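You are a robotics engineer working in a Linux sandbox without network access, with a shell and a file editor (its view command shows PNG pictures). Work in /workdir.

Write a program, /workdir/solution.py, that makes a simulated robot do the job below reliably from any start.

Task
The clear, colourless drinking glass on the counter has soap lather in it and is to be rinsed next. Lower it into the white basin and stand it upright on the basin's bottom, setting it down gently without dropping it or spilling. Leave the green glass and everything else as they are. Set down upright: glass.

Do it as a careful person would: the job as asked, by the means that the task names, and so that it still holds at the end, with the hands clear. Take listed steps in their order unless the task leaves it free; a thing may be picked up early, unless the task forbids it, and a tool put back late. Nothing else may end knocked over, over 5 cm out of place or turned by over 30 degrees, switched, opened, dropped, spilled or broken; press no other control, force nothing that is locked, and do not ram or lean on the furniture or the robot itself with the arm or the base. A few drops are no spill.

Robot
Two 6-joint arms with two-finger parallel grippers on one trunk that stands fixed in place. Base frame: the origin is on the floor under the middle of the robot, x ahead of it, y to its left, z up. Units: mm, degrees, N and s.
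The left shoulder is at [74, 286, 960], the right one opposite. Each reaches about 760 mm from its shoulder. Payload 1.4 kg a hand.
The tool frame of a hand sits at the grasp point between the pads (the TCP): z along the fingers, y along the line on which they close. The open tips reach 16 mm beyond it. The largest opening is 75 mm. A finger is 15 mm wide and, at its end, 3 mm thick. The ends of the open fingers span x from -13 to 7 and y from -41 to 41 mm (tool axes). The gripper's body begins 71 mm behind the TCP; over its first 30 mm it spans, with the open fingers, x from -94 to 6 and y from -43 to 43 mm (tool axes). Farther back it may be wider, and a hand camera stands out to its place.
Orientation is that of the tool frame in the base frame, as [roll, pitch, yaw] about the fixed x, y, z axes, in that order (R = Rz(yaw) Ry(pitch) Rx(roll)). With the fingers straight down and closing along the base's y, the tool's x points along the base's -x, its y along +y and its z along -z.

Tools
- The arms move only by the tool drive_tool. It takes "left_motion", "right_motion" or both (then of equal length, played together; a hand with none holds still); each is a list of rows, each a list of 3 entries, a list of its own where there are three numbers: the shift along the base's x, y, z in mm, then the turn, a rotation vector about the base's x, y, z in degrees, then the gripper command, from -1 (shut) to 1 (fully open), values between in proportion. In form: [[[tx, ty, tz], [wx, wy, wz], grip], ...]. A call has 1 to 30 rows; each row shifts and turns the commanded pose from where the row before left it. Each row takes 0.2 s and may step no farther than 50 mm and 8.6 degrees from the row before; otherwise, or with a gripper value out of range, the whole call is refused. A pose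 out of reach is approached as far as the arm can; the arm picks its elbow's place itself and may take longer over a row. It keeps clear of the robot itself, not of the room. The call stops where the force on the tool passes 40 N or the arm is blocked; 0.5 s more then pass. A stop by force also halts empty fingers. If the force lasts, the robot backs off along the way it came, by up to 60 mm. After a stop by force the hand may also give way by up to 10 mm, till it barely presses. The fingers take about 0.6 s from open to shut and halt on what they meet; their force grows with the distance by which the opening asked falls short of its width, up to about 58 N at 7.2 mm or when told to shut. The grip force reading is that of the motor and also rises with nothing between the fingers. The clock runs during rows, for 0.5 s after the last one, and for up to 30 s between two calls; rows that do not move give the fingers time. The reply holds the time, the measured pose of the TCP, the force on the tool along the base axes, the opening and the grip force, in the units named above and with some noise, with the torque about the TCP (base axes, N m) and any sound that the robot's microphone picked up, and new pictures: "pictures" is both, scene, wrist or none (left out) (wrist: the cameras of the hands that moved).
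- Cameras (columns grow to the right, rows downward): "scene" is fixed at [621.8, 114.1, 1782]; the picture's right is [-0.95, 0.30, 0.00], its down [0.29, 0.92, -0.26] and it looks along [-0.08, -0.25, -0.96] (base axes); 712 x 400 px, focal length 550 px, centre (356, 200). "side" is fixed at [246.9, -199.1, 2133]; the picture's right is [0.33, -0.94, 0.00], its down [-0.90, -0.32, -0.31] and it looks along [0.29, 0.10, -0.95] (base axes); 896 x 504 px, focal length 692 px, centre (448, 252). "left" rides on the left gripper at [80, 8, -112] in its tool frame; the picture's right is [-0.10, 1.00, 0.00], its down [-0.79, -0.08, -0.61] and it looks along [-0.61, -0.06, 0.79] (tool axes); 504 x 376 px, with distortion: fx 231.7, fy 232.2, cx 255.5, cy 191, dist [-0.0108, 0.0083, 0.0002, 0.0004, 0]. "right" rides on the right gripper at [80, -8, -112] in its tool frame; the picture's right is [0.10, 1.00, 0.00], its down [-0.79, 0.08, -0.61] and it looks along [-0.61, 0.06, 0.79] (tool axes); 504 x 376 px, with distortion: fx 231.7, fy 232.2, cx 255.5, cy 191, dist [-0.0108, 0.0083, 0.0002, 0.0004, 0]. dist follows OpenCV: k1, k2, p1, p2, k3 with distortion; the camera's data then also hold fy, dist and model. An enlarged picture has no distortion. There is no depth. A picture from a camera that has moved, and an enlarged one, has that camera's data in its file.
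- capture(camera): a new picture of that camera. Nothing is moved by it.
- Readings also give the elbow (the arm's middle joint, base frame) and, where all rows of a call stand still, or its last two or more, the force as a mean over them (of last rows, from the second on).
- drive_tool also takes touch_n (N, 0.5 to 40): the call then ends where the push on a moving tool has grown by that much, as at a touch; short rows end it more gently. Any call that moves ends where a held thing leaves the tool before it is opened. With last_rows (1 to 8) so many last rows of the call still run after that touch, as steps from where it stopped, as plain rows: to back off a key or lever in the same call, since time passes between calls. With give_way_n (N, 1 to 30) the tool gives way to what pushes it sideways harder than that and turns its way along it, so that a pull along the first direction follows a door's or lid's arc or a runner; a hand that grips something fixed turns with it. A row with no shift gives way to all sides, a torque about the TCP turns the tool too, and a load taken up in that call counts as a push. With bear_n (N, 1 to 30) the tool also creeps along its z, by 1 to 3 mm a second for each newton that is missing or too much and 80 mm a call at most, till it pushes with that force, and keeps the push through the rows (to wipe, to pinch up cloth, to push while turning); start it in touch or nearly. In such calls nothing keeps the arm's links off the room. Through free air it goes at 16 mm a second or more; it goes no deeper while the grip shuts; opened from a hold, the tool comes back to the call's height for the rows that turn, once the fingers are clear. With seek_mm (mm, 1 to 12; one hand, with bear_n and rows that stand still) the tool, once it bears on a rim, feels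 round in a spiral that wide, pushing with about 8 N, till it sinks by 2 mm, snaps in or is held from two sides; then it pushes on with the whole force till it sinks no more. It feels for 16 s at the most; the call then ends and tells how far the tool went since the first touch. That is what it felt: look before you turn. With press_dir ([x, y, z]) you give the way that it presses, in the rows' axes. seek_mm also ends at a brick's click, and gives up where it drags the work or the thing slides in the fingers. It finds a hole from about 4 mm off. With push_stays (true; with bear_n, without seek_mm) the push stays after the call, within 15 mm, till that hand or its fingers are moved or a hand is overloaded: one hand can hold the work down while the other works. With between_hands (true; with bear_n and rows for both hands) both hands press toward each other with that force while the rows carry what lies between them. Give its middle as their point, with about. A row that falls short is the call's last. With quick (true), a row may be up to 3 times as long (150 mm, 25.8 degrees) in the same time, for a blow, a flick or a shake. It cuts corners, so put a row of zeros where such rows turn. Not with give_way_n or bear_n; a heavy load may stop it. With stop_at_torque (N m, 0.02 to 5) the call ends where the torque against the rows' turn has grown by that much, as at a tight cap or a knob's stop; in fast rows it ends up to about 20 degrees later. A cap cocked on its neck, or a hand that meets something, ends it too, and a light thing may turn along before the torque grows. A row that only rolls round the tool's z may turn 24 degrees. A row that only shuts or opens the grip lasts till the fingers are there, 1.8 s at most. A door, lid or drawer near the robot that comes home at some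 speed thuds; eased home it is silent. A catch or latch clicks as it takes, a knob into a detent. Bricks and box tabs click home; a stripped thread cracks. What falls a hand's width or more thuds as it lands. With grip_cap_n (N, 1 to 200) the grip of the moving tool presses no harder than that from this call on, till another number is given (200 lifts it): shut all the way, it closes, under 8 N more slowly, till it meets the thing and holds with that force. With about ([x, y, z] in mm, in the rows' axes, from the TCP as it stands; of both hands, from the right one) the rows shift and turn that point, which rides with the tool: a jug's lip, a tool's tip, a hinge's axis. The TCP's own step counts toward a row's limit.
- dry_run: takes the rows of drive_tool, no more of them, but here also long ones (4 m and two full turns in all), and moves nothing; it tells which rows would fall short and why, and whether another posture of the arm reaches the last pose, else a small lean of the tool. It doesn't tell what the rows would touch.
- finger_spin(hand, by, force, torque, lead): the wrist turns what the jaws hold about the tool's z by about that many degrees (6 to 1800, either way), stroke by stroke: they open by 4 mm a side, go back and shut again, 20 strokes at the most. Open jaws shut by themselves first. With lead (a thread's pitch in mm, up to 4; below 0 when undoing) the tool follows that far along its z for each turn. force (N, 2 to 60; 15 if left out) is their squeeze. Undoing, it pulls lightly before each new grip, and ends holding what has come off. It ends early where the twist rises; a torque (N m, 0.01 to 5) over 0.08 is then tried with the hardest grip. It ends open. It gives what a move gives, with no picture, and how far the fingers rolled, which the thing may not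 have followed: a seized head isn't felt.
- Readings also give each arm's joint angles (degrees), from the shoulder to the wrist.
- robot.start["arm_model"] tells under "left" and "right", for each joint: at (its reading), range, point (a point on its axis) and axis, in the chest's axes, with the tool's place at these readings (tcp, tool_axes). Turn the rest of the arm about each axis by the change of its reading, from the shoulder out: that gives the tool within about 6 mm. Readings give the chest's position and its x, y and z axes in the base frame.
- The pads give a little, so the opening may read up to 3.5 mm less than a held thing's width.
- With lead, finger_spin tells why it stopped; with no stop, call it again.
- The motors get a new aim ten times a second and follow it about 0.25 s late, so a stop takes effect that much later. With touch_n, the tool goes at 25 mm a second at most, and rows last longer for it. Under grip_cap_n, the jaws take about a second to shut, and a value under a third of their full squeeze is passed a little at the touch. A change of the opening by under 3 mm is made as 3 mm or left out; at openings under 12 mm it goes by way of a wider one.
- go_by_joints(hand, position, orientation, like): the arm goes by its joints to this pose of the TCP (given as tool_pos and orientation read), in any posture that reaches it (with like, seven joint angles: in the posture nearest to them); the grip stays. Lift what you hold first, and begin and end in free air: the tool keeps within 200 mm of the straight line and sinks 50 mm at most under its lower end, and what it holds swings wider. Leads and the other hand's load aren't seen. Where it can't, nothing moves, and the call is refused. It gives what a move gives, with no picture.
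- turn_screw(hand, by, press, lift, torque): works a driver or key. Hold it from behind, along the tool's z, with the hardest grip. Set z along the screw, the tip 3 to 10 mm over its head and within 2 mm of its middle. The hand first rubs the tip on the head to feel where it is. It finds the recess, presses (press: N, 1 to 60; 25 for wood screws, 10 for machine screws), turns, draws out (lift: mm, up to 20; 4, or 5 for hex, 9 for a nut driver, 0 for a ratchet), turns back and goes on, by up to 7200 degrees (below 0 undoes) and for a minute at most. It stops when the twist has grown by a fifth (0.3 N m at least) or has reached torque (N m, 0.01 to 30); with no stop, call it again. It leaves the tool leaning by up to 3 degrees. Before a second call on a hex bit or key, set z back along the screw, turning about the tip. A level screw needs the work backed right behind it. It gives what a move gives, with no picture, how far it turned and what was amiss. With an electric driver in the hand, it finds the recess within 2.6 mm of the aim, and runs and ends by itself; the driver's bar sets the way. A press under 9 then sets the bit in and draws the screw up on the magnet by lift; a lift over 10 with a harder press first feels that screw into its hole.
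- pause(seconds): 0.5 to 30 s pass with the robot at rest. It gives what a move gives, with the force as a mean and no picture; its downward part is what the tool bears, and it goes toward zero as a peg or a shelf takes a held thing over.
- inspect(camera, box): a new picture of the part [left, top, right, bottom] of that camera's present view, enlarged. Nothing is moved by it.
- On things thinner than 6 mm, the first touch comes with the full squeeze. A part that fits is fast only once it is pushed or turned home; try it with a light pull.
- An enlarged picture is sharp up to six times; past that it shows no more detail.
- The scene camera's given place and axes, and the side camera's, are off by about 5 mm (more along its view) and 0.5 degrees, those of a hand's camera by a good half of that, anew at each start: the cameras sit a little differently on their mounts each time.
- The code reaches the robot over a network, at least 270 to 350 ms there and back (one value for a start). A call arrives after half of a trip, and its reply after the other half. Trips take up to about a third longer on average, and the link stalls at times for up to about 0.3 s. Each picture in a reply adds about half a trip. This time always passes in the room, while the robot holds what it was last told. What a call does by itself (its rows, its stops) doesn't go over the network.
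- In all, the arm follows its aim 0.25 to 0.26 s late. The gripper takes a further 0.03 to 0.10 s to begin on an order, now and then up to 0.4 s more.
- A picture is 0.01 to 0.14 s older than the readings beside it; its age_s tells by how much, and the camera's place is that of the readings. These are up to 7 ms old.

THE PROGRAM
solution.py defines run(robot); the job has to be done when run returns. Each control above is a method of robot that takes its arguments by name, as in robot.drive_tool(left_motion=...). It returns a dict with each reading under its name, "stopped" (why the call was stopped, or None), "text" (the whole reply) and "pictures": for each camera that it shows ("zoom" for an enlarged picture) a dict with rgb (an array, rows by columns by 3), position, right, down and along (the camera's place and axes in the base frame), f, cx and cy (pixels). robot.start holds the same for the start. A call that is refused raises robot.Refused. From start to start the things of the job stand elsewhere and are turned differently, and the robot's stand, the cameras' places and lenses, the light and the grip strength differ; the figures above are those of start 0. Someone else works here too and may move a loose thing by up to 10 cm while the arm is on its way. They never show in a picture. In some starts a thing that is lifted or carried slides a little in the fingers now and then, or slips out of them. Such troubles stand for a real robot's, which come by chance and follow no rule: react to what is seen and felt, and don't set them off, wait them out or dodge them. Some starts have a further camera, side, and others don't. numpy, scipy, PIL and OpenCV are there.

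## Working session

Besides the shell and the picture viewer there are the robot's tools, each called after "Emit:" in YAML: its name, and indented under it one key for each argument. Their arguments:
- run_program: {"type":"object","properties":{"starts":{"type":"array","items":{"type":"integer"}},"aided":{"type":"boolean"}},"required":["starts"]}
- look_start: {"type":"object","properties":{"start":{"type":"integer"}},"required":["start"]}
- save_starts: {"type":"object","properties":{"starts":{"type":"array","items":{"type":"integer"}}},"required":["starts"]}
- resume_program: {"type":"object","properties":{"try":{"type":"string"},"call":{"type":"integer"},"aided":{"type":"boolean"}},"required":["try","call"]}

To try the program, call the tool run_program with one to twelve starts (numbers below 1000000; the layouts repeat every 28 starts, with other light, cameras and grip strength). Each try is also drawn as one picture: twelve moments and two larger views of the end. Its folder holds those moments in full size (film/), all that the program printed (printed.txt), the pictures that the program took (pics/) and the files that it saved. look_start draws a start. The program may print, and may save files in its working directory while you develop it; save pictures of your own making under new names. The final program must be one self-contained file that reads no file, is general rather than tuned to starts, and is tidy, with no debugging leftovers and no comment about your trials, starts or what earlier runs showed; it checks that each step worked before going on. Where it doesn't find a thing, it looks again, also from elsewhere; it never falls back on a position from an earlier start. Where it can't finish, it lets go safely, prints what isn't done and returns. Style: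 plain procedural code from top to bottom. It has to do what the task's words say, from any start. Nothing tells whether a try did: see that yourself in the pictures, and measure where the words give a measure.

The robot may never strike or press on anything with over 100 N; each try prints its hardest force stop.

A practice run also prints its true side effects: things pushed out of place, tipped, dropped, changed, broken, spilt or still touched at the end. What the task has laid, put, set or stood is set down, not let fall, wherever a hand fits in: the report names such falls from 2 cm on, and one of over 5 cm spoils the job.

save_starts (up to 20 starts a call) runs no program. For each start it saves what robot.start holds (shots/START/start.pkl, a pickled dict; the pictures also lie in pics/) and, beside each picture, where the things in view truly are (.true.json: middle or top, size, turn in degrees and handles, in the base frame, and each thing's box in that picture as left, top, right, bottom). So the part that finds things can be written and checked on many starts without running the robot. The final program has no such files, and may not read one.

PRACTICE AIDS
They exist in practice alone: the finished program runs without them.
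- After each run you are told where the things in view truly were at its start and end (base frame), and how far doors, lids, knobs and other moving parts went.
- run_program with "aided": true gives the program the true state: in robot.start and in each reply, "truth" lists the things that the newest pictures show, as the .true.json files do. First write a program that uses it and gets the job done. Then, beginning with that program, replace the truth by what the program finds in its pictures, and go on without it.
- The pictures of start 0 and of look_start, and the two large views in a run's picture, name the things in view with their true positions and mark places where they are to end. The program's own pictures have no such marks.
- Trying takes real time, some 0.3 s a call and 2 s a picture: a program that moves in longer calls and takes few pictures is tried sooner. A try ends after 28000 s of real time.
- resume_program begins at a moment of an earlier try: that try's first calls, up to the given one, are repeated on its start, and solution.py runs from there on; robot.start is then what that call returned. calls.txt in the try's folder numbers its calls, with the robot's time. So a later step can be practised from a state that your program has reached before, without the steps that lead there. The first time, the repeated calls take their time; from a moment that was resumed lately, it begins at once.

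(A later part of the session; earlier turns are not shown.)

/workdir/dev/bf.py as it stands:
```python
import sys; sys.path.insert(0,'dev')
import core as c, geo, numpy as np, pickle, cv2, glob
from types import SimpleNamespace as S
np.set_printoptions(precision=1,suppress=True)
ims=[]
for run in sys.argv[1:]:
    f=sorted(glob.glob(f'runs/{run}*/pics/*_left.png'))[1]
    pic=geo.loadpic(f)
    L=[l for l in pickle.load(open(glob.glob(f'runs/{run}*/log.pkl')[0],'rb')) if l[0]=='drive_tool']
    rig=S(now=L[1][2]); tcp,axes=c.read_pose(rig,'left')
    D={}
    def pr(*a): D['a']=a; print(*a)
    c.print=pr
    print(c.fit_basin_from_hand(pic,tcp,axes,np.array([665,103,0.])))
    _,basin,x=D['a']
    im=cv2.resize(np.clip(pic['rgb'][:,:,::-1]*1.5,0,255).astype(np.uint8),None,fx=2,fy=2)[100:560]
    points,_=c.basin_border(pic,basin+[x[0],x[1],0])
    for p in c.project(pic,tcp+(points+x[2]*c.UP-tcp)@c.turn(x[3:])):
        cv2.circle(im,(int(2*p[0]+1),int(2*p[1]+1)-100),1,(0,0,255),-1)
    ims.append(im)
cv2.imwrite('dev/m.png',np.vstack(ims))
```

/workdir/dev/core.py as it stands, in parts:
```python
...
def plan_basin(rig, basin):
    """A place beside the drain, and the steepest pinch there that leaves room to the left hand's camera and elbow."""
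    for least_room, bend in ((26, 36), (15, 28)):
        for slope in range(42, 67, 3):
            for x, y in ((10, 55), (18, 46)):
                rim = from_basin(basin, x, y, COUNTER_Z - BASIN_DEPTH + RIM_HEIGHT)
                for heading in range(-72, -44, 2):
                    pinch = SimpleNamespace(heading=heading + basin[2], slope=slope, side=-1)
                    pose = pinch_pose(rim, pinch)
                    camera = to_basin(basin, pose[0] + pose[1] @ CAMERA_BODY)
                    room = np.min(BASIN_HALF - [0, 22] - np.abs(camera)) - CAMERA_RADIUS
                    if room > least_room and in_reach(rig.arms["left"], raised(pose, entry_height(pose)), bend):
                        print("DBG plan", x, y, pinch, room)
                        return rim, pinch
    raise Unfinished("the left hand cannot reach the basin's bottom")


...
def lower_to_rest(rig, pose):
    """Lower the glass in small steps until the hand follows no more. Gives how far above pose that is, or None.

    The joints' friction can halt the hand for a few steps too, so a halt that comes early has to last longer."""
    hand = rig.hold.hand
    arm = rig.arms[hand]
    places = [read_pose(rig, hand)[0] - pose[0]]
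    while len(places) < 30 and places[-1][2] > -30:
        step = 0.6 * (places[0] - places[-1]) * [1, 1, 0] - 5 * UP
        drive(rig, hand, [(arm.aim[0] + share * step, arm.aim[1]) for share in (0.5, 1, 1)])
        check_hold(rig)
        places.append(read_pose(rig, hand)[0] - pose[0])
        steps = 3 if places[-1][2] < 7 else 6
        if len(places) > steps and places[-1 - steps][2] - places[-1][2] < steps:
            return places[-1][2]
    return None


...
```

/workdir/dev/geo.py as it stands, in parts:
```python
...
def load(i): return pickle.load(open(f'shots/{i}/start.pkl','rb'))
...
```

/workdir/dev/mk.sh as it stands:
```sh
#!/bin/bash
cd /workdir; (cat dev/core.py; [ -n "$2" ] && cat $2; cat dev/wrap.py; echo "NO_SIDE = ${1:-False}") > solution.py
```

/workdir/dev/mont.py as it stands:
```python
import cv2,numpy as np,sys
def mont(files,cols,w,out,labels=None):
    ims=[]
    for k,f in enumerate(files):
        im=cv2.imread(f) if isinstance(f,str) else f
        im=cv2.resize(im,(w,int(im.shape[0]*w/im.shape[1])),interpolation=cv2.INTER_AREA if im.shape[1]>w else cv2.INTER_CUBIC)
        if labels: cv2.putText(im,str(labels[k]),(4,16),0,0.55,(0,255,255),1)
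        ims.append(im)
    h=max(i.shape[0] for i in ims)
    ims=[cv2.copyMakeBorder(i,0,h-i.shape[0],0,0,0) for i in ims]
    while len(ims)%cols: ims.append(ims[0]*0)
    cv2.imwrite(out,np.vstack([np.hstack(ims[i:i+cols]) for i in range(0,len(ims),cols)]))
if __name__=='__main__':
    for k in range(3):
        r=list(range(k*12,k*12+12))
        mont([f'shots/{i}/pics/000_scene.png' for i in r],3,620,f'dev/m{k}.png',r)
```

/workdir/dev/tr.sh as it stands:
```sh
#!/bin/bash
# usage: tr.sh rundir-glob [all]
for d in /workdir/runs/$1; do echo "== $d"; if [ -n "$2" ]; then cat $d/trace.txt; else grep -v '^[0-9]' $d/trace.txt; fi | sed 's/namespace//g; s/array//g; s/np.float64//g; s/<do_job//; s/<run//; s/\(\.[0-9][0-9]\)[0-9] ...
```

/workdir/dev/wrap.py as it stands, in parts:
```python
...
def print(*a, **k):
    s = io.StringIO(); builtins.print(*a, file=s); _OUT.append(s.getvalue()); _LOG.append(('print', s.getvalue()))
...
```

```bash
cd /workdir && grep -h "DBG basin \[" runs/012*/trace.txt; dev/tr.sh 012_start8 all | sed -n '12,42p' | cut -c1-150
```

```text
DBG basin [661. 101.   0.] [671.2  99.    0. ] 0.6488537192344666
DBG basin [671.  50.   0.] [664.8  46.2   0. ] 0.737690806388855
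DBG basin [666. 109.   0.] [664.3  90.3   0. ] 0.6917861700057983
DBG basin [659.   46.    0.3] [659.   47.2   0.3] 0.7197104692459106
DBG basin [670.  107.   -0.3] [671.3  97.5  -0.3] 0.779500424861908
DBG basin [674.  114.    0.3] [669.4  97.4   0.3] 0.7426890134811401
DBG basin [674.  113.    0.3] [663.  100.4   0.3] 0.7411602735519409
DBG basin [665.   98.    0.3] [665.7 105.2   0.3] 0.7422528266906738
6 t15 l move<travel<step_aside 10 [ 268. 300.7 1001.5] Fz 1.6 w 0.0 el 105.3 [([698, -329, 862], 0, 820)] 
pinch right (heading=(-1.83), slope=51, side=1)
7 t17 r set_opening<close_in<take_glass 5 [ 312.9 -239.7 1013.4] Fz -0.3 w 44.0 el 89.4 [([698, -329, 862], 0, 820)] 
8 t20 r move<travel<close_in 12 [ 637.9 -319.6 998.5] Fz -0.3 w 44.0 el 46.8 [([698, -329, 862], 0, 820)] 
9 capture right [([698, -329, 862], 0, 820)]
rings [(0.8, ([ 703.1, -331.1, 897.5]), ([-0.1, 1.4]), 0)] [80 80 80 65 60 60 59 54 49 46]
see right want [ 707.8 -320.9 902.8] got [ 703. -328.6 897.2]
pinch right (heading=(-2.53), slope=51, side=1)
10 t25 r move<settle<close_in 8 [ 707.5 -292.2 931.8] Fz -1.7 w 44.0 el 45.8 [([698, -329, 862], 0, 820)] 
11 t27 r move<settle<take_glass 3 [ 704.9 -291.4 912.2] Fz -0.1 w 44.0 el 51.6 [([698, -329, 862], 0, 820)] 
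12 t29 r move<settle<take_glass 6 [ 705.6 -293.3 886. ] Fz 1.0 w 44.0 el 55.8 [([698, -329, 862], 0, 820)] 
13 t32 r set_opening<take_glass<relay 9 [ 705.9 -296.1 884.1] Fz 2.6 w 10.0 el 56.2 [([697, -330, 863], 1, 820)] 
route [([ 703. , -328.6, 897.2]), ([ 456.2, -143.7, 897.2]), ([454.6, 174.3, 897.2])] 40.0
14 t34 r move<settle<carry 5 [ 701. -296. 909.5] Fz -4.1 w 8.1 el 48.9 [([695, -329, 885], 4, 840)] 
15 t36 r move<settle<carry 3 [ 700.8 -297.1 911.9] Fz -2.7 w 8.1 el 50.1 [([695, -331, 887], 4, 842)] 
16 t37 r move<settle<carry 3 [ 705.8 -296.2 926.3] Fz -0.9 w 8.1 el 49.6 [([701, -331, 901], 5, 855)] 
17 t41 r move<carry<carry_to_front 17 [ 442. -114.4 924. ] Fz -1.9 w 8.1 el 125.5 [([448, -145, 900], 5, 854)] 
18 t45 r move<carry<carry_to_front 17 [429.8 197.8 922.5] Fz -2.9 w 8.1 el 64.7 [([450, 174, 894], 4, 848)] 
19 t47 r move<settle<carry 2 [430.3 195.3 926.7] Fz -3.4 w 8.1 el 63.7 [([450, 172, 897], 4, 852)] 
20 t48 r move<carry<set_down 5 [429.5 195.4 899.9] Fz 0.7 w 8.1 el 68.0 [([450, 171, 871], 4, 825)] 
21 t50 r lower_to_rest<set_down<relay 3 [429.1 195. 894.3] Fz 1.0 w 8.1 el 69.0 [([450, 171, 866], 4, 820)] 
22 t51 r lower_to_rest<set_down<relay 3 [430. 196.6 892.8] Fz 0.8 w 8.1 el 69.4 [([451, 172, 864], 4, 818)] 
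23 t53 r lower_to_rest<set_down<relay 3 [431.2 197.5 892.5] Fz 2.4 w 8.1 el 69.8 [([452, 174, 864], 5, 817)] 
24 t54 r lower_to_rest<set_down<relay 3 [433.3 199.6 892.8] Fz 3.1 w 8.1 el 70.8 [([454, 176, 864], 6, 817)] 
25 t55 r lower_to_rest<set_down<relay 3 [433.3 199.3 892.8] Fz 3.7 w 8.1 el 72.7 [([455, 176, 865], 7, 816)] 
26 t57 r lower_to_rest<set_down<relay 3 [433. 198.7 892.7] Fz 4.2 w 8.1 el 74.2 [([455, 176, 865], 8, 816)] 
27 t58 r lower_to_rest<set_down<relay 3 [432.5 198.6 892.7] Fz 3.6 w 8.1 el 75.9 [([455, 176, 865], 9, 815)] 
rest 8.60
28 t59 r let_go<set_down<relay 2 [434.2 197.7 893.8] Fz -0.2 w 8.1 el 75.9 [([455, 176, 865], 9, 815)] 
29 t63 r set_opening<let_go<set_down 12 [434.2 199.1 894.9] Fz -0.3 w 44.0 el 75.8 [([460, 183, 862], 0, 820)] 
30 t65 r move<let_go<set_down 8 [434.2 199.5 950.3] Fz -2.3 w 44.0 el 68.7 [([460, 183, 862], 0, 820)] 
```

```bash
cd /workdir && python3 - <<'EOF'
s=open('dev/core.py').read()
def rep(a,b):
    global s
    assert a in s,a
    s=s.replace(a,b)
rep("steps = 3 if places[-1][2] < 7 else 6","steps = int(np.clip(3 + places[-1][2] / 5, 3, 6))")
rep("((10, 55), (18, 46))","((10, 60), (18, 52))")
rep("BASIN_HALF - [0, 22]","BASIN_HALF - [0, 17]")
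open('dev/core.py','w').write(s)
EOF
dev/mk.sh True
```

```text
(no output)
```

Emit:
run_program:
  starts: [10,11,12,13,14,16,17,19,20,21,43,46]
  aided: true

```text
start 10: the program ran to its end; ended at 126 s after 58 calls; force stops 0; side effects: none; picture: runs/013_start10/film.png
truly, at the start (base frame, mm): glass middle [674.0, -334.0, 862.0], turned 126.0 degrees; basin middle [667.0, 103.0, 719.0], turned -90.0 degrees; microfibre cloth middle [534.0, -227.0, 827.0], its own corners [[467.0, -148.0, 821.0], [465.0, -161.0, 823.0], [461.0, -159.0, 827.0], [472.0, -151.0, 831.0]], 27% lying open; notice card middle [477.0, -420.0, 820.0], turned -90.0 degrees; glass middle [686.0, -168.0, 857.0], turned -80.0 degrees
truly, at the end (base frame, mm): glass middle [678.0, 150.0, 720.0], turned 169.0 degrees; basin middle [667.0, 103.0, 719.0], turned -90.0 degrees; notice card middle [477.0, -420.0, 820.0], turned -90.0 degrees; microfibre cloth middle [534.0, -227.0, 827.0], its own corners [[467.0, -148.0, 821.0], [465.0, -161.0, 823.0], [461.0, -159.0, 827.0], [472.0, -151.0, 831.0]], 27% lying open
truly, parts that move: drain stopper turns from 0 (shut) to 90 (open) degrees: 90 at the start, 90 to 90 on the way, 90 at the end; tap lever turns from 0 (shut) to 25 (open) degrees: -0 at the start, -0 to -0 on the way, -0 at the end; temperature lever turns from -45 (shut) to 45 (open) degrees: -3 at the start, -3 to -3 on the way, -3 at the end; foam soap pump slides from 0 (shut) to 15 (open) mm: -0 at the start, -0 to -0 on the way, -0 at the end; socket lid turns from 0 (shut) to 100 (open) degrees: -0 at the start, -0 to -0 on the way, -0 at the end
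The clear glass stands upright in the basin.

start 11: the program ran to its end; ended at 133 s after 61 calls; force stops 0; side effects: none; picture: runs/013_start11/film.png
truly, at the start (base frame, mm): glass middle [666.0, -378.0, 862.0], turned 0.0 degrees; basin middle [667.0, 53.0, 719.0], turned -90.0 degrees; microfibre cloth middle [534.0, -277.0, 827.0], its own corners [[467.0, -198.0, 821.0], [465.0, -211.0, 823.0], [461.0, -209.0, 827.0], [472.0, -201.0, 831.0]], 27% lying open; notice card middle [477.0, -470.0, 820.0], turned -90.0 degrees; glass middle [686.0, -228.0, 857.0], turned -80.0 degrees
truly, at the end (base frame, mm): glass middle [678.0, 118.0, 720.0], turned 37.0 degrees; basin middle [667.0, 53.0, 719.0], turned -90.0 degrees; microfibre cloth middle [534.0, -277.0, 827.0], its own corners [[467.0, -198.0, 821.0], [465.0, -211.0, 823.0], [461.0, -209.0, 827.0], [472.0, -201.0, 831.0]], 27% lying open; notice card middle [477.0, -470.0, 820.0], turned -90.0 degrees; white lid middle [585.0, 595.0, 1030.0], turned -60.0 degrees; water bottle middle [585.0, 595.0, 926.0], turned -60.0 degrees
truly, parts that move: drain stopper turns from 0 (shut) to 90 (open) degrees: 90 at the start, 90 to 90 on the way, 90 at the end; tap lever turns from 0 (shut) to 25 (open) degrees: -0 at the start, -0 to -0 on the way, -0 at the end; temperature lever turns from -45 (shut) to 45 (open) degrees: -3 at the start, -3 to -3 on the way, -3 at the end; foam soap pump slides from 0 (shut) to 15 (open) mm: -0 at the start, -0 to -0 on the way, -0 at the end; socket lid turns from 0 (shut) to 100 (open) degrees: -0 at the start, -0 to -0 on the way, -0 at the end; left cupboard door turns from 0 (shut) to 90 (open) degrees: 0 at the start,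 0 to 0 on the way, 0 at the end
The clear glass stands upright in the basin.

start 12: the program ran to its end; ended at 125 s after 58 calls; force stops 0; side effects: none; picture: runs/013_start12/film.png
truly, at the start (base frame, mm): glass middle [643.0, -379.0, 862.0], turned 69.0 degrees; basin middle [667.0, 103.0, 719.0], turned -90.0 degrees; microfibre cloth middle [534.0, -227.0, 827.0], its own corners [[467.0, -148.0, 821.0], [465.0, -161.0, 823.0], [461.0, -159.0, 827.0], [472.0, -151.0, 831.0]], 27% lying open; notice card middle [477.0, -420.0, 820.0], turned -90.0 degrees; glass middle [686.0, -166.0, 857.0], turned -80.0 degrees
truly, at the end (base frame, mm): glass middle [676.0, 149.0, 720.0], turned 109.0 degrees; basin middle [667.0, 103.0, 719.0], turned -90.0 degrees; notice card middle [477.0, -420.0, 820.0], turned -90.0 degrees; microfibre cloth middle [534.0, -227.0, 827.0], its own corners [[467.0, -148.0, 821.0], [465.0, -161.0, 823.0], [461.0, -159.0, 827.0], [472.0, -151.0, 831.0]], 27% lying open
truly, parts that move: drain stopper turns from 0 (shut) to 90 (open) degrees: 90 at the start, 90 to 90 on the way, 90 at the end; tap lever turns from 0 (shut) to 25 (open) degrees: -0 at the start, -0 to -0 on the way, -0 at the end; temperature lever turns from -45 (shut) to 45 (open) degrees: -3 at the start, -3 to -3 on the way, -3 at the end; socket lid turns from 0 (shut) to 100 (open) degrees: -0 at the start, -0 to -0 on the way, -0 at the end; foam soap pump slides from 0 (shut) to 15 (open) mm: -0 at the start, -0 to -0 on the way, -0 at the end
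The clear glass stands upright in the basin.

start 13: the program ran to its end; ended at 120 s after 58 calls; force stops 0; side effects: none; picture: runs/013_start13/film.png
truly, at the start (base frame, mm): glass middle [659.0, -356.0, 862.0], turned -173.0 degrees; basin middle [667.0, 103.0, 719.0], turned -90.0 degrees; microfibre cloth middle [534.0, -227.0, 827.0], its own corners [[467.0, -148.0, 821.0], [465.0, -161.0, 823.0], [461.0, -159.0, 827.0], [472.0, -151.0, 831.0]], 27% lying open; notice card middle [477.0, -420.0, 820.0], turned -90.0 degrees; glass middle [686.0, -191.0, 857.0], turned -80.0 degrees
truly, at the end (base frame, mm): glass middle [675.0, 147.0, 719.0], turned -136.0 degrees; basin middle [667.0, 103.0, 719.0], turned -90.0 degrees; notice card middle [477.0, -420.0, 820.0], turned -90.0 degrees; microfibre cloth middle [534.0, -227.0, 827.0], its own corners [[467.0, -148.0, 821.0], [465.0, -161.0, 823.0], [461.0, -159.0, 827.0], [472.0, -151.0, 831.0]], 27% lying open
truly, parts that move: drain stopper turns from 0 (shut) to 90 (open) degrees: 90 at the start, 90 to 90 on the way, 90 at the end; tap lever turns from 0 (shut) to 25 (open) degrees: -0 at the start, -0 to -0 on the way, -0 at the end; temperature lever turns from -45 (shut) to 45 (open) degrees: -3 at the start, -3 to -3 on the way, -3 at the end; socket lid turns from 0 (shut) to 100 (open) degrees: -0 at the start, -0 to -0 on the way, -0 at the end; foam soap pump slides from 0 (shut) to 15 (open) mm: -0 at the start, -0 to -0 on the way, -0 at the end; left cupboard door turns from 0 (shut) to 90 (open) degrees: 0 at the start, 0 to 0 on the way, 0 at the end
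The clear glass stands upright in the basin.

start 14: the program ran to its end; ended at 114 s after 53 calls; force stops 0; side effects: none; picture: runs/013_start14/film.png
truly, at the start (base frame, mm): glass middle [585.0, -367.0, 862.0], turned 91.0 degrees; basin middle [667.0, 103.0, 719.0], turned -90.0 degrees; microfibre cloth middle [534.0, -227.0, 827.0], its own corners [[467.0, -148.0, 821.0], [465.0, -161.0, 823.0], [461.0, -159.0, 827.0], [472.0, -151.0, 831.0]], 27% lying open; notice card middle [477.0, -420.0, 820.0], turned -90.0 degrees; glass middle [686.0, -168.0, 857.0], turned -80.0 degrees
truly, at the end (base frame, mm): glass middle [671.0, 147.0, 719.0], turned 138.0 degrees; basin middle [667.0, 103.0, 719.0], turned -90.0 degrees; notice card middle [477.0, -420.0, 820.0], turned -90.0 degrees; microfibre cloth middle [534.0, -227.0, 827.0], its own corners [[467.0, -148.0, 821.0], [465.0, -161.0, 823.0], [461.0, -159.0, 827.0], [472.0, -151.0, 831.0]], 27% lying open
truly, parts that move: drain stopper turns from 0 (shut) to 90 (open) degrees: 90 at the start, 90 to 90 on the way, 90 at the end; tap lever turns from 0 (shut) to 25 (open) degrees: -0 at the start, -0 to -0 on the way, -0 at the end; temperature lever turns from -45 (shut) to 45 (open) degrees: -3 at the start, -3 to -3 on the way, -3 at the end; socket lid turns from 0 (shut) to 100 (open) degrees: -0 at the start, -0 to -0 on the way, -0 at the end; foam soap pump slides from 0 (shut) to 15 (open) mm: -0 at the start, -0 to -0 on the way, -0 at the end; left cupboard door turns from 0 (shut) to 90 (open) degrees: 0 at the start, 0 to 0 on the way, 0 at the end
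The clear glass stands upright in the basin.

start 16: the program ran to its end; ended at 119 s after 55 calls; force stops 0; side effects: none; picture: runs/013_start16/film.png
truly, at the start (base frame, mm): glass middle [690.0, -360.0, 862.0], turned -87.0 degrees; basin middle [667.0, 103.0, 719.0], turned -90.0 degrees; microfibre cloth middle [534.0, -227.0, 827.0], its own corners [[467.0, -148.0, 821.0], [465.0, -161.0, 823.0], [461.0, -159.0, 827.0], [472.0, -151.0, 831.0]], 27% lying open; notice card middle [477.0, -420.0, 820.0], turned -90.0 degrees; glass middle [686.0, -170.0, 857.0], turned -80.0 degrees
truly, at the end (base frame, mm): glass middle [676.0, 164.0, 720.0], turned -35.0 degrees; basin middle [667.0, 103.0, 719.0], turned -90.0 degrees; notice card middle [477.0, -420.0, 820.0], turned -90.0 degrees; microfibre cloth middle [534.0, -227.0, 827.0], its own corners [[467.0, -148.0, 821.0], [465.0, -161.0, 823.0], [461.0, -159.0, 827.0], [472.0, -151.0, 831.0]], 27% lying open
truly, parts that move: drain stopper turns from 0 (shut) to 90 (open) degrees: 90 at the start, 90 to 90 on the way, 90 at the end; tap lever turns from 0 (shut) to 25 (open) degrees: -0 at the start, -0 to -0 on the way, -0 at the end; temperature lever turns from -45 (shut) to 45 (open) degrees: -3 at the start, -3 to -3 on the way, -3 at the end; socket lid turns from 0 (shut) to 100 (open) degrees: -0 at the start, -0 to -0 on the way, -0 at the end; foam soap pump slides from 0 (shut) to 15 (open) mm: -0 at the start, -0 to -0 on the way, -0 at the end; left cupboard door turns from 0 (shut) to 90 (open) degrees: 0 at the start, 0 to 0 on the way, 0 at the end
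The clear glass stands upright in the basin.

start 17: the program ran to its end; ended at 119 s after 54 calls; force stops 0; side effects: none; picture: runs/013_start17/film.png
truly, at the start (base frame, mm): glass middle [596.0, -391.0, 862.0], turned -92.0 degrees; basin middle [667.0, 103.0, 719.0], turned -90.0 degrees; microfibre cloth middle [534.0, -227.0, 827.0], its own corners [[467.0, -148.0, 821.0], [465.0, -161.0, 823.0], [461.0, -159.0, 827.0], [472.0, -151.0, 831.0]], 27% lying open; notice card middle [477.0, -420.0, 820.0], turned -90.0 degrees; glass middle [686.0, -170.0, 857.0], turned -80.0 degrees
truly, at the end (base frame, mm): glass middle [674.0, 152.0, 720.0], turned -47.0 degrees; basin middle [667.0, 103.0, 719.0], turned -90.0 degrees; notice card middle [477.0, -420.0, 820.0], turned -90.0 degrees; microfibre cloth middle [534.0, -227.0, 827.0], its own corners [[467.0, -148.0, 821.0], [465.0, -161.0, 823.0], [461.0, -159.0, 827.0], [472.0, -151.0, 831.0]], 27% lying open
truly, parts that move: drain stopper turns from 0 (shut) to 90 (open) degrees: 90 at the start, 90 to 90 on the way, 90 at the end; tap lever turns from 0 (shut) to 25 (open) degrees: -0 at the start, -0 to -0 on the way, -0 at the end; temperature lever turns from -45 (shut) to 45 (open) degrees: -3 at the start, -3 to -3 on the way, -3 at the end; socket lid turns from 0 (shut) to 100 (open) degrees: -0 at the start, -0 to -0 on the way, -0 at the end; foam soap pump slides from 0 (shut) to 15 (open) mm: -0 at the start, -0 to -0 on the way, -0 at the end; left cupboard door turns from 0 (shut) to 90 (open) degrees: 0 at the start, 0 to 0 on the way, 0 at the end
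The clear glass stands upright in the basin.

start 19: the program ran to its end; ended at 120 s after 56 calls; force stops 0; side effects: none; picture: runs/013_start19/film.png
truly, at the start (base frame, mm): glass middle [668.0, -396.0, 862.0], turned 62.0 degrees; basin middle [667.0, 103.0, 719.0], turned -90.0 degrees; microfibre cloth middle [534.0, -227.0, 827.0], its own corners [[467.0, -148.0, 821.0], [465.0, -161.0, 823.0], [461.0, -159.0, 827.0], [472.0, -151.0, 831.0]], 27% lying open; notice card middle [477.0, -420.0, 820.0], turned -90.0 degrees; glass middle [686.0, -168.0, 857.0], turned -80.0 degrees
truly, at the end (base frame, mm): glass middle [665.0, 143.0, 718.0], turned 121.0 degrees; basin middle [667.0, 103.0, 719.0], turned -90.0 degrees; notice card middle [477.0, -420.0, 820.0], turned -90.0 degrees; microfibre cloth middle [534.0, -227.0, 827.0], its own corners [[467.0, -148.0, 821.0], [465.0, -161.0, 823.0], [461.0, -159.0, 827.0], [472.0, -151.0, 831.0]], 27% lying open
truly, parts that move: drain stopper turns from 0 (shut) to 90 (open) degrees: 90 at the start, 90 to 90 on the way, 90 at the end; tap lever turns from 0 (shut) to 25 (open) degrees: -0 at the start, -0 to -0 on the way, -0 at the end; temperature lever turns from -45 (shut) to 45 (open) degrees: -3 at the start, -3 to -3 on the way, -3 at the end; socket lid turns from 0 (shut) to 100 (open) degrees: -0 at the start, -0 to -0 on the way, -0 at the end; foam soap pump slides from 0 (shut) to 15 (open) mm: -0 at the start, -0 to -0 on the way, -0 at the end
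The clear glass stands upright in the basin.

start 20: the program ran to its end; ended at 119 s after 54 calls; force stops 0; side effects: none; picture: runs/013_start20/film.png
truly, at the start (base frame, mm): glass middle [602.0, -389.0, 862.0], turned 101.0 degrees; basin middle [667.0, 103.0, 719.0], turned -90.0 degrees; microfibre cloth middle [534.0, -227.0, 827.0], its own corners [[467.0, -148.0, 821.0], [465.0, -161.0, 823.0], [461.0, -159.0, 827.0], [472.0, -151.0, 831.0]], 27% lying open; notice card middle [477.0, -420.0, 820.0], turned -90.0 degrees; glass middle [686.0, -191.0, 857.0], turned -80.0 degrees
truly, at the end (base frame, mm): glass middle [678.0, 154.0, 720.0], turned 151.0 degrees; basin middle [667.0, 103.0, 719.0], turned -90.0 degrees; notice card middle [477.0, -420.0, 820.0], turned -90.0 degrees; microfibre cloth middle [534.0, -227.0, 827.0], its own corners [[467.0, -148.0, 821.0], [465.0, -161.0, 823.0], [461.0, -159.0, 827.0], [472.0, -151.0, 831.0]], 27% lying open
truly, parts that move: drain stopper turns from 0 (shut) to 90 (open) degrees: 90 at the start, 90 to 90 on the way, 90 at the end; tap lever turns from 0 (shut) to 25 (open) degrees: -0 at the start, -0 to -0 on the way, -0 at the end; temperature lever turns from -45 (shut) to 45 (open) degrees: -3 at the start, -3 to -3 on the way, -3 at the end; socket lid turns from 0 (shut) to 100 (open) degrees: -0 at the start, -0 to -0 on the way, -0 at the end; foam soap pump slides from 0 (shut) to 15 (open) mm: -0 at the start, -0 to -0 on the way, -0 at the end; left cupboard door turns from 0 (shut) to 90 (open) degrees: 0 at the start, 0 to 0 on the way, 0 at the end
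The clear glass stands upright in the basin.

start 21: the program ran to its end; ended at 114 s after 54 calls; force stops 0; side effects: none; picture: runs/013_start21/film.png
truly, at the start (base frame, mm): glass middle [570.0, -394.0, 862.0], turned -111.0 degrees; basin middle [667.0, 103.0, 719.0], turned -90.0 degrees; microfibre cloth middle [534.0, -227.0, 827.0], its own corners [[467.0, -148.0, 821.0], [465.0, -161.0, 823.0], [461.0, -159.0, 827.0], [472.0, -151.0, 831.0]], 27% lying open; notice card middle [477.0, -420.0, 820.0], turned -90.0 degrees; glass middle [686.0, -191.0, 857.0], turned -80.0 degrees
truly, at the end (base frame, mm): glass middle [673.0, 158.0, 720.0], turned -83.0 degrees; basin middle [667.0, 103.0, 719.0], turned -90.0 degrees; notice card middle [477.0, -420.0, 820.0], turned -90.0 degrees; microfibre cloth middle [534.0, -227.0, 827.0], its own corners [[467.0, -148.0, 821.0], [465.0, -161.0, 823.0], [461.0, -159.0, 827.0], [472.0, -151.0, 831.0]], 27% lying open
truly, parts that move: drain stopper turns from 0 (shut) to 90 (open) degrees: 90 at the start, 90 to 90 on the way, 90 at the end; tap lever turns from 0 (shut) to 25 (open) degrees: -0 at the start, -0 to -0 on the way, -0 at the end; temperature lever turns from -45 (shut) to 45 (open) degrees: -3 at the start, -3 to -3 on the way, -3 at the end; socket lid turns from 0 (shut) to 100 (open) degrees: -0 at the start, -0 to -0 on the way, -0 at the end; foam soap pump slides from 0 (shut) to 15 (open) mm: -0 at the start, -0 to -0 on the way, -0 at the end; left cupboard door turns from 0 (shut) to 90 (open) degrees: 0 at the start, 0 to 0 on the way, 0 at the end
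The clear glass stands upright in the basin.

start 43: the program ran to its end; ended at 174 s after 79 calls; force stops 0; side effects: none; picture: runs/013_start43/film.png
truly, at the start (base frame, mm): glass middle [695.0, -380.0, 862.0], turned -160.0 degrees; basin middle [717.0, 103.0, 719.0], turned -90.0 degrees; microfibre cloth middle [584.0, -227.0, 827.0], its own corners [[517.0, -148.0, 821.0], [515.0, -161.0, 823.0], [511.0, -159.0, 827.0], [522.0, -151.0, 831.0]], 27% lying open; notice card middle [527.0, -420.0, 820.0], turned -90.0 degrees
truly, at the end (base frame, mm): glass middle [724.0, 157.0, 720.0], turned -109.0 degrees; basin middle [717.0, 103.0, 719.0], turned -90.0 degrees; notice card middle [527.0, -420.0, 820.0], turned -90.0 degrees; microfibre cloth middle [584.0, -227.0, 827.0], its own corners [[517.0, -148.0, 821.0], [515.0, -161.0, 823.0], [511.0, -159.0, 827.0], [522.0, -151.0, 831.0]], 27% lying open
truly, parts that move: drain stopper turns from 0 (shut) to 90 (open) degrees: 90 at the start, 90 to 90 on the way, 90 at the end; socket lid turns from 0 (shut) to 100 (open) degrees: -0 at the start, -0 to -0 on the way, -0 at the end; foam soap pump slides from 0 (shut) to 15 (open) mm: -0 at the start, -0 to -0 on the way, -0 at the end; tap lever turns from 0 (shut) to 25 (open) degrees: -0 at the start, -0 to -0 on the way, -0 at the end; temperature lever turns from -45 (shut) to 45 (open) degrees: -3 at the start, -3 to -3 on the way, -3 at the end; left cupboard door turns from 0 (shut) to 90 (open) degrees: 0 at the start, 0 to 0 on the way, 0 at the end; dish soap pump slides from 0 (shut) to 15 (open) mm: -0 at the start, -0 to -0 on the way, -0 at the end; brown hair clip wing turns from 0 (shut)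 to 50 (open) degrees: -0 at the start, -0 to -0 on the way, -0 at the end
Not done: the clear glass does not stand in the basin, because the clear glass is not seen standing on the counter or in the basin.

start 46: the program ran to its end; ended at 130 s after 65 calls; force stops 0; side effects: none; picture: runs/013_start46/film.png
truly, at the start (base frame, mm): glass middle [721.0, -340.0, 862.0], turned -149.0 degrees; basin middle [717.0, 103.0, 719.0], turned -90.0 degrees; microfibre cloth middle [584.0, -227.0, 827.0], its own corners [[517.0, -148.0, 821.0], [515.0, -161.0, 823.0], [511.0, -159.0, 827.0], [522.0, -151.0, 831.0]], 27% lying open; notice card middle [527.0, -420.0, 820.0], turned -90.0 degrees
truly, at the end (base frame, mm): glass middle [720.0, 171.0, 720.0], turned -113.0 degrees; basin middle [717.0, 103.0, 719.0], turned -90.0 degrees; notice card middle [527.0, -420.0, 820.0], turned -90.0 degrees; microfibre cloth middle [584.0, -227.0, 827.0], its own corners [[517.0, -148.0, 821.0], [515.0, -161.0, 823.0], [511.0, -159.0, 827.0], [522.0, -151.0, 831.0]], 27% lying open
truly, parts that move: drain stopper turns from 0 (shut) to 90 (open) degrees: 90 at the start, 90 to 90 on the way, 90 at the end; socket lid turns from 0 (shut) to 100 (open) degrees: -0 at the start, -0 to -0 on the way, -0 at the end; foam soap pump slides from 0 (shut) to 15 (open) mm: -0 at the start, -0 to -0 on the way, -0 at the end; tap lever turns from 0 (shut) to 25 (open) degrees: -0 at the start, -0 to -0 on the way, -0 at the end; temperature lever turns from -45 (shut) to 45 (open) degrees: -3 at the start, -3 to -3 on the way, -3 at the end; left cupboard door turns from 0 (shut) to 90 (open) degrees: 0 at the start, 0 to 0 on the way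, 0 at the end
The clear glass stands upright in the basin.
```

```bash
cd /workdir; python3 dev/au.py '013*'; dev/tr.sh 013_start43 all | tail -48 | cut -c1-150; python3 dev/rv.py 013_start43 013_start46
```

```text
10 | R w5.1>5.1 dz41>43 t3 fall1 @-205,71 t0 | L w6.6>6.5 dz30>32 t5 fall2 @11,47 t6 | cov 77 77 70 100 74 100 rest 3.10 0.79 sl 42 42 b 0.68
11 | R w7.3>7.0 dz30>38 t4 fall2 @-208,79 t0 | L w5.9>5.9 dz52>52 t5 fall3 @11,65 t5 | cov 76 74 73 99 77 98 rest 8.0 -1.7 sl 42 42 b 0.33 0.39
12 | R w5.9>5.7 dz33>39 t2 fall1 @-212,68 t0 | L w6.3>6.3 dz42>42 t4 fall2 @9,46 t5 | cov 85 91 70 100 81 85 rest 5.80 -2.1 sl 42 42 b 0.73
13 | R w8.2>7.9 dz27>35 t3 fall1 @-205,65 t0 | L w6.3>6.3 dz31>33 t4 fall3 @8,44 t6 | cov 85 80 76 100 78 100 rest 8.10 -0.7 sl 42 42 b 0.66
14 | R w6.6>6.4 dz36>44 t4 fall2 @-200,61 t0 | L w7.0>6.6 dz36>37 t4 fall3 @4,44 t6 | cov 100 87 68 99 77 99 rest 8.5 0.10 sl 42 42 b 0.63
16 | R w6.4>6.0 dz37>42 t4 fall2 @-210,87 t0 | L w6.0>6.0 dz36>36 t3 fall2 @9,61 t5 | cov 85 73 100 80 99 rest 7.30 -2.1 sl 48 42 b 0.73
17 | R w6.0>5.7 dz16>22 t3 fall1 @-221,87 t0 | L w5.4>5.4 dz38>40 t5 fall2 @7,49 t5 | cov 100 86 75 100 86 86 rest 5.0 1.20 sl 42 42 b 0.75
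19 | R w6.2>6.2 dz29>34 t4 fall2 @-217,72 t0 | L w6.3>6.2 dz35>37 t3 fall2 @-2,40 t6 | cov 100 84 72 100 80 100 rest 5.80 -1.5 sl 45 42 b 0.69
20 | R w5.2>5.2 dz41>48 t2 fall1 @-203,67 t0 | L w5.5>5.5 dz29>30 t2 fall2 @11,51 t5 | cov 69 88 70 100 72 99 rest 7.5 0.30 sl 42 42 b 0.76
21 | R w7.1>6.9 dz49>51 t4 fall2 @-200,54 t0 | L w5.9>5.7 dz27>28 t2 fall1 @6,55 t5 | cov 89 96 76 98 76 99 rest 2.10 -0.7 sl 42 42 b 0.76
43 | R w8.8>8.5 dz30>36 t3 fall1 @-219,78 t0 | L w9.2>8.8 dz39>41 t4 fall2 @7,54 t5 | cov 35 87 90 99 24 30 46 63 47 50 43 42 45 rest 5.60 -0.2 sl 48 57 b 0.68 Not done: the clear glass does not stand in the basin, because the clear glass is not seen standing on the counter or in the basin.
46 | R w8.6>8.5 dz27>30 t4 fall2 @-203,93 t0 | L w7.4>7.0 dz22>26 t8 fall2 @3,68 t5 | cov 100 76 100 31 22 30 100 rest 4.10 2.60 sl 54 60 b 0.73
44 t97 l move<settle<carry 6 [689.9 148.7 875.9] Fz -1.9 w 9.0 el 44.9 [([716, 163, 834], 4, 789)] 
45 t99 l move<settle<carry 6 [685.7 146.8 801.1] Fz -0.9 w 8.8 el 51.6 [([712, 163, 759], 4, 714)] 
46 t100 l move<settle<carry 2 [687.8 147.3 803. ] Fz -2.3 w 8.8 el 51.6 [([714, 163, 760], 4, 715)] 
47 t102 l move<carry<set_down 5 [688.1 148.1 776. ] Fz -0.7 w 8.8 el 51.0 [([714, 163, 734], 4, 689)] 
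48 t104 l lower_to_rest<set_down<put_in_basin 3 [689. 148.1 773.7] Fz 0.6 w 8.8 el 51.3 [([715, 162, 732], 4, 687)] 
49 t105 l lower_to_rest<set_down<put_in_basin 3 [687.7 148.5 769.1] Fz -1.0 w 8.8 el 51.9 [([714, 163, 727], 4, 682)] 
50 t107 l lower_to_rest<set_down<put_in_basin 3 [687.4 148.3 764.1] Fz -1.5 w 8.8 el 52.1 [([713, 163, 722], 4, 677)] 
51 t109 l lower_to_rest<set_down<put_in_basin 3 [688.1 148.5 763.4] Fz 1.8 w 8.8 el 52.0 [([714, 163, 722], 4, 676)] 
52 t110 l lower_to_rest<set_down<put_in_basin 3 [690.9 147.2 762.8] Fz 3.1 w 8.8 el 51.4 [([718, 162, 722], 4, 676)] 
53 t112 l lower_to_rest<set_down<put_in_basin 3 [693.7 146.8 761.9] Fz 4.1 w 8.8 el 51.8 [([722, 161, 722], 4, 676)] 
rest -0.20
54 t113 l let_go<set_down<put_in_basin 2 [693.8 146.8 763. ] Fz 0.2 w 8.8 el 51.6 [([721, 161, 722], 4, 676)] 
55 t117 l set_opening<let_go<set_down 12 [695.6 146.5 765.2] Fz -0.2 w 43.9 el 51.6 [([724, 157, 720], 5, 672)] 
56 t120 l move<let_go<set_down 8 [695.1 146.6 819.2] Fz -0.2 w 43.9 el 51.9 [([724, 157, 720], 5, 672)] 
57 t122 l move<put_in_basin 7 [691.3 147.7 885.2] Fz -1.8 w 43.9 el 45.7 [([724, 157, 720], 5, 672)] 
58 capture left [([724, 157, 720], 5, 672)]
rings [(0.24, ([732.2, 151.2, 763.1]), ([-1.6, -7.3]), 0)] [24 20 19 19 19 18 18 15 13 8]
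59 t130 l move<travel<step_aside 26 [ 266.2 299.5 1003.3] Fz 1.1 w 43.9 el 105.7 [([724, 157, 720], 5, 672)] 
60 capture scene [([724, 157, 720], 5, 672)]
61 inspect scene [([724, 157, 720], 5, 672)]
green [ 732.2 -176.8 898.2] 0.74
62 capture scene [([724, 157, 720], 5, 672)]
63 inspect scene [([724, 157, 720], 5, 672)]
rings [(0.3, ([745.8, 134. , 733.8]), ([-2.3, -4. ]), 0)] [29 29 29 28 27 27 25 19 16 15]
64 t138 r move<travel<search_by_hand 12 [ 606.7 -345.4 1019.6] Fz -5.2 w 44.5 el 42.1 [([724, 157, 720], 5, 672)] 
65 capture right [([724, 157, 720], 5, 672)]
rings [(0.46, ([ 823.9, -331. , 916.6]), ([-4.9, 4.2]), 0)] [45 42 40 40 39 38 38 38 37 36]
66 t142 r move<travel<search_by_hand 5 [ 603.5 -222.2 1017.8] Fz -1.9 w 44.5 el 39.6 [([724, 157, 720], 5, 672)] 
67 capture right [([724, 157, 720], 5, 672)]
rings [(0.63, ([ 714.4, -198.4, 901.9]), ([1.3, 1.2]), 0.9)] [63 63 58 58 51 49 49 43 43 42]
68 t146 r move<travel<search_by_hand 6 [ 513.2 -352.8 1015.9] Fz 2.1 w 44.5 el 80.8 [([724, 157, 720], 5, 672)] 
69 capture right [([724, 157, 720], 5, 672)]
rings [(0.47, ([ 666.4, -294.3, 930.8]), ([-8.1, -0.2]), 0)] [46 39 38 36 34 31 30 30 29 27]
70 t150 r move<travel<search_by_hand 6 [ 519.6 -209.5 1016.8] Fz -2.4 w 44.5 el 77.0 [([724, 157, 720], 5, 672)] 
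71 capture right [([724, 157, 720], 5, 672)]
rings [(0.5, ([ 690.7, -197.2, 901.6]), ([-5.1, -1.2]), 0.79)] [49 41 39 38 37 36 36 35 33 32]
72 t155 r move<travel<search_by_hand 7 [ 462.7 -45.4 1015.9] Fz -1.9 w 44.5 el 74.7 [([724, 157, 720], 5, 672)] 
73 capture right [([724, 157, 720], 5, 672)]
rings [(0.43, ([577. , 58.3, 865.4]), ([-2.6, 10.5]), 0)] [42 42 40 40 40 39 38 37 35 34]
74 t160 r move<travel<step_aside 13 [ 266.6 -300.6 1000.8] Fz 0.9 w 44.5 el 105.7 [([724, 157, 720], 5, 672)] 
75 t164 l move<travel<search_by_hand 11 [ 462. 167.1 1014.4] Fz -2.0 w 43.9 el 92.2 [([724, 157, 720], 5, 672)] 
76 capture left [([724, 157, 720], 5, 672)]
rings [(0.42, ([628.3, 159.3, 835.1]), ([2.7, 9.1]), 0)] [42 41 38 36 35 34 34 34 34 34]
77 t168 l move<travel<search_by_hand 10 [ 568.8 422. 1018.1] Fz -3.9 w 43.9 el 58.3 [([724, 157, 720], 5, 672)] 
78 capture left [([724, 157, 720], 5, 672)]
rings [(0.45, ([687.3, 507.5, 942.1]), ([9.4, 6.8]), 0)] [45 40 36 33 31 27 26 25 23 22]
Not done: the clear glass does not stand in the basin, because the clear glass is not seen standing on the counter or in the basin.
79 t174 l move<travel<step_aside 12 [ 265.1 296.6 1001.3] Fz 1.5 w 43.9 el 106.1 [([724, 157, 720], 5, 672)] 
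```

View /workdir/dev/m.png

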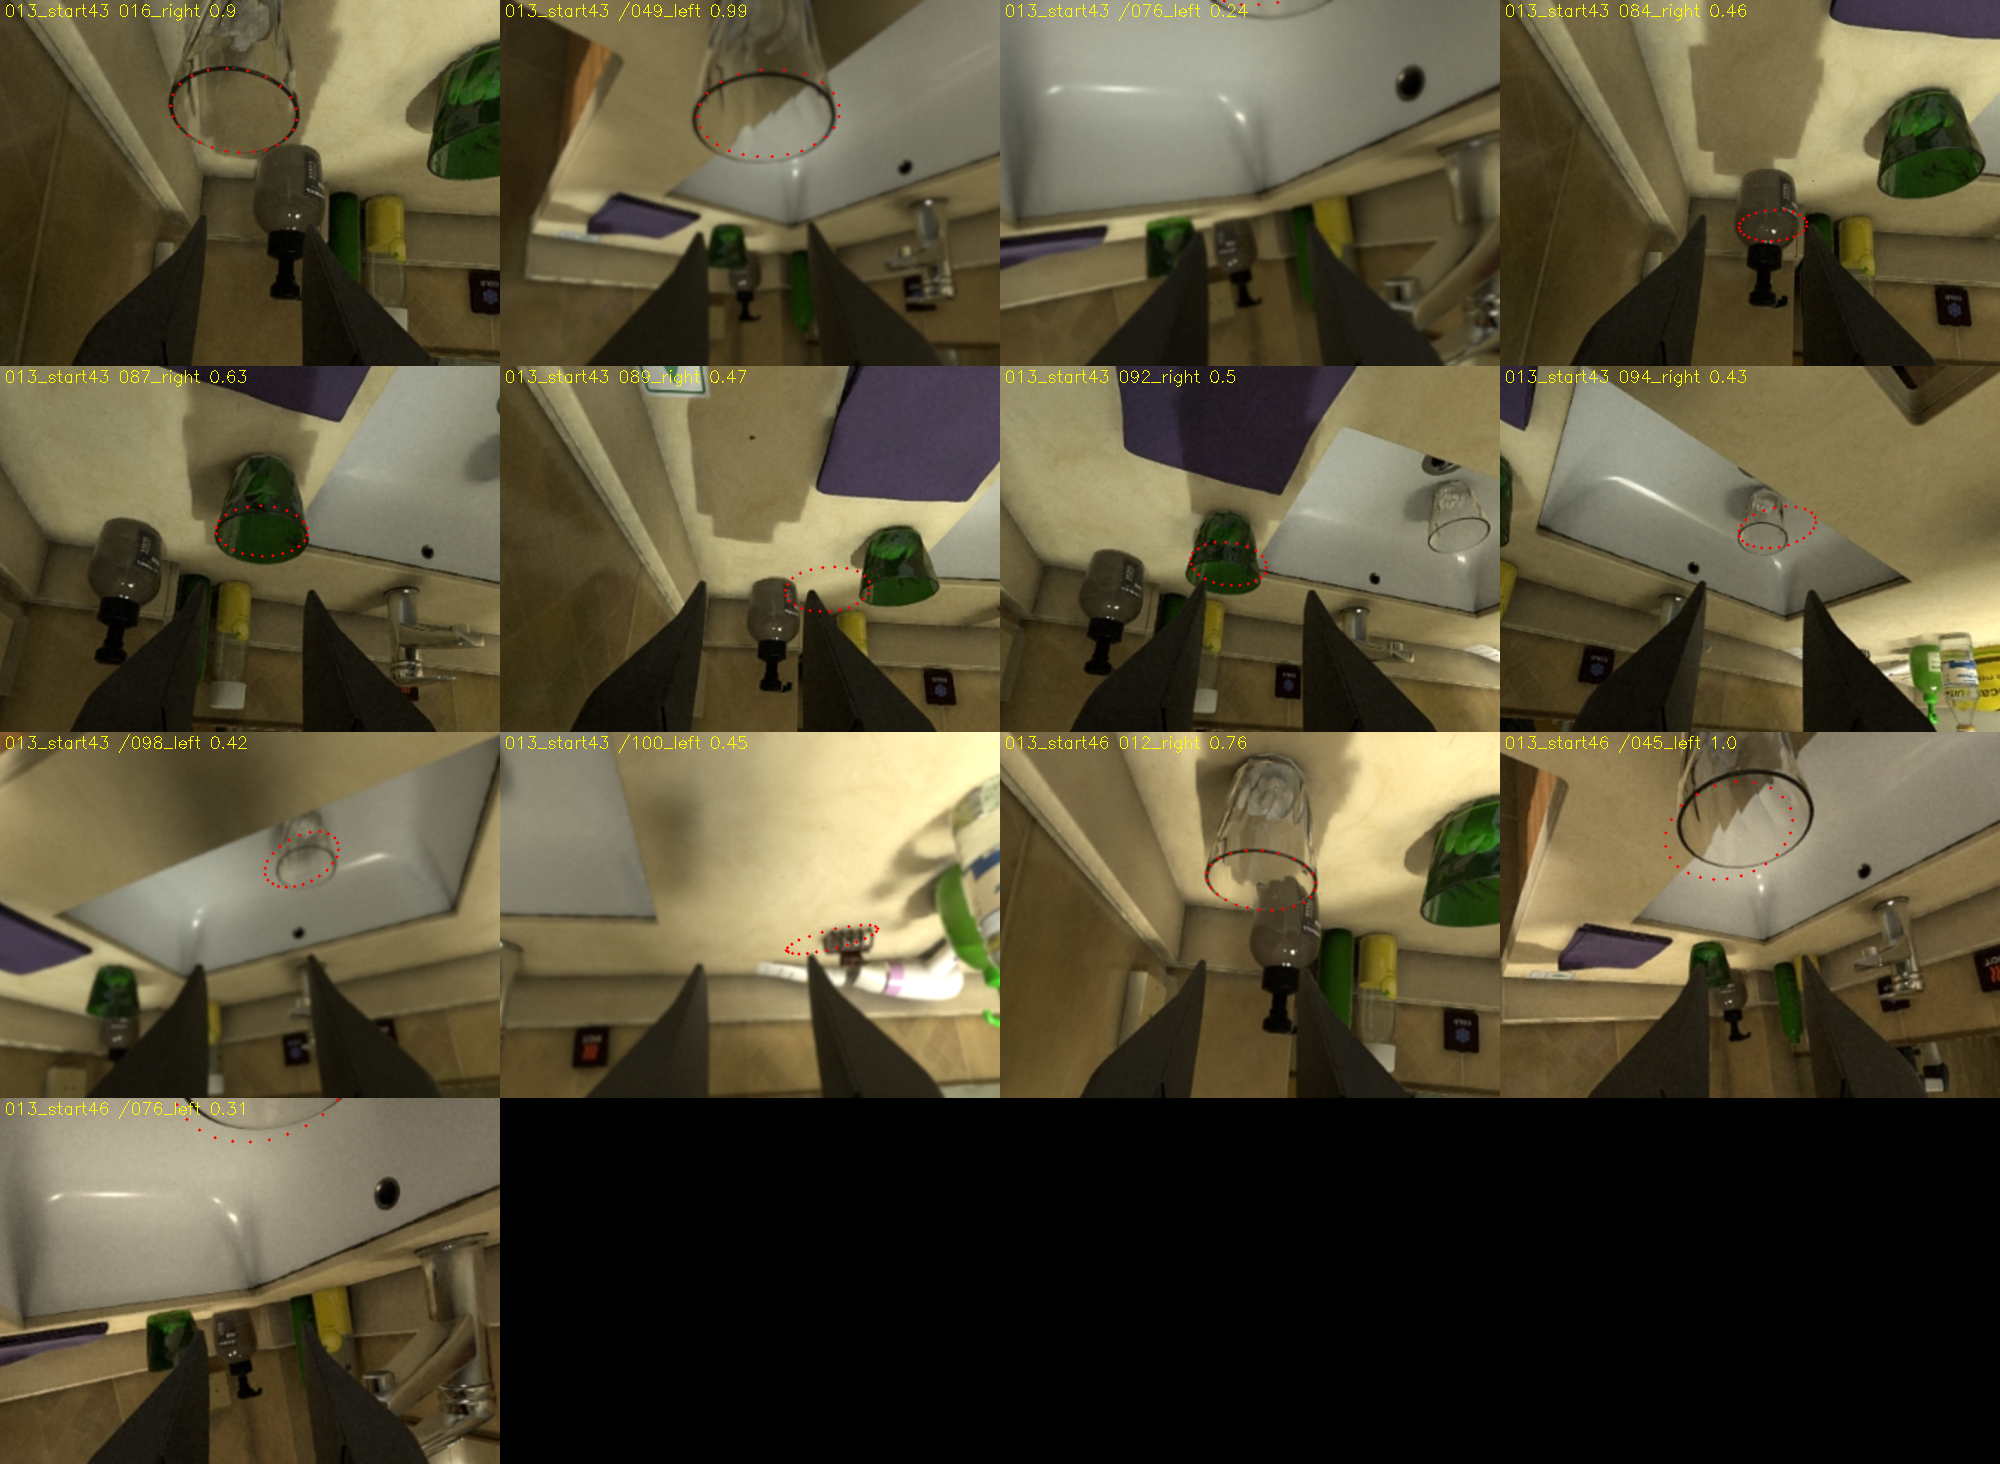

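```bash
cd /workdir && cat > dev/mv.py <<'EOF'
import sys,glob,pickle,numpy as np
for g in sys.argv[1:]:
  for d in sorted(glob.glob('/workdir/runs/'+g)):
    L=[l for l in pickle.load(open(d+'/log.pkl','rb')) if l[0]!='print']
    first={}; told=set()
    for n,(name,kw,r) in enumerate(L):
        for t in r.get('truth') or []:
            k=(t['name'],round(t.get('size',[0,0,0])[2]))
            c=np.array(t['centre']); first.setdefault(k,c)
            if np.linalg.norm(c-first[k])>12 and k not in told:
                told.add(k)
                held=r.get('right_grip_width',50)<16
                if not (k==('glass',84) and held): print(d[-11:],n,k,first[k],c)
EOF
python3 dev/mv.py '01[123]*'; grep "DBG basin" runs/013_start11/trace.txt; python3 dev/bf.py 013_start11 013_start14
```

```text
DBG basin fit [694.3 -32.8   0. ] [-29.   19.    0.    0.4   6.4  -6.6]
DBG basin [666.  64.   0.] [665.2 -13.8   0. ] 0.3379938304424286
DBG basin fit [692.3  23.6   0. ] [-38.5  18.6  12.1   5.    6.9  -2.2]
DBG basin [666.  64.   0.] [653.8  42.2   0. ] 0.39218732714653015Traceback (most recent call last):
  File "/workdir/dev/bf.py", line 10, in <module>
    rig=S(now=L[1][2]); tcp,axes=c.read_pose(rig,'left')
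                                 ~~~~~~~~~~~^^^^^^^^^^^^
  File "/workdir/dev/core.py", line 351, in read_pose
    return np.array(rig.now[hand + "_tool_pos"], float), axes @ rig.arms[hand].bias
                                                                ^^^^^^^^
AttributeError: 'types.SimpleNamespace' object has no attribute 'arms'
```

View /workdir/runs/013_start11/pics/006_left.png

```text
The path /workdir/runs/013_start11/pics/006_left.png does not exist. Please provide a valid path.
```

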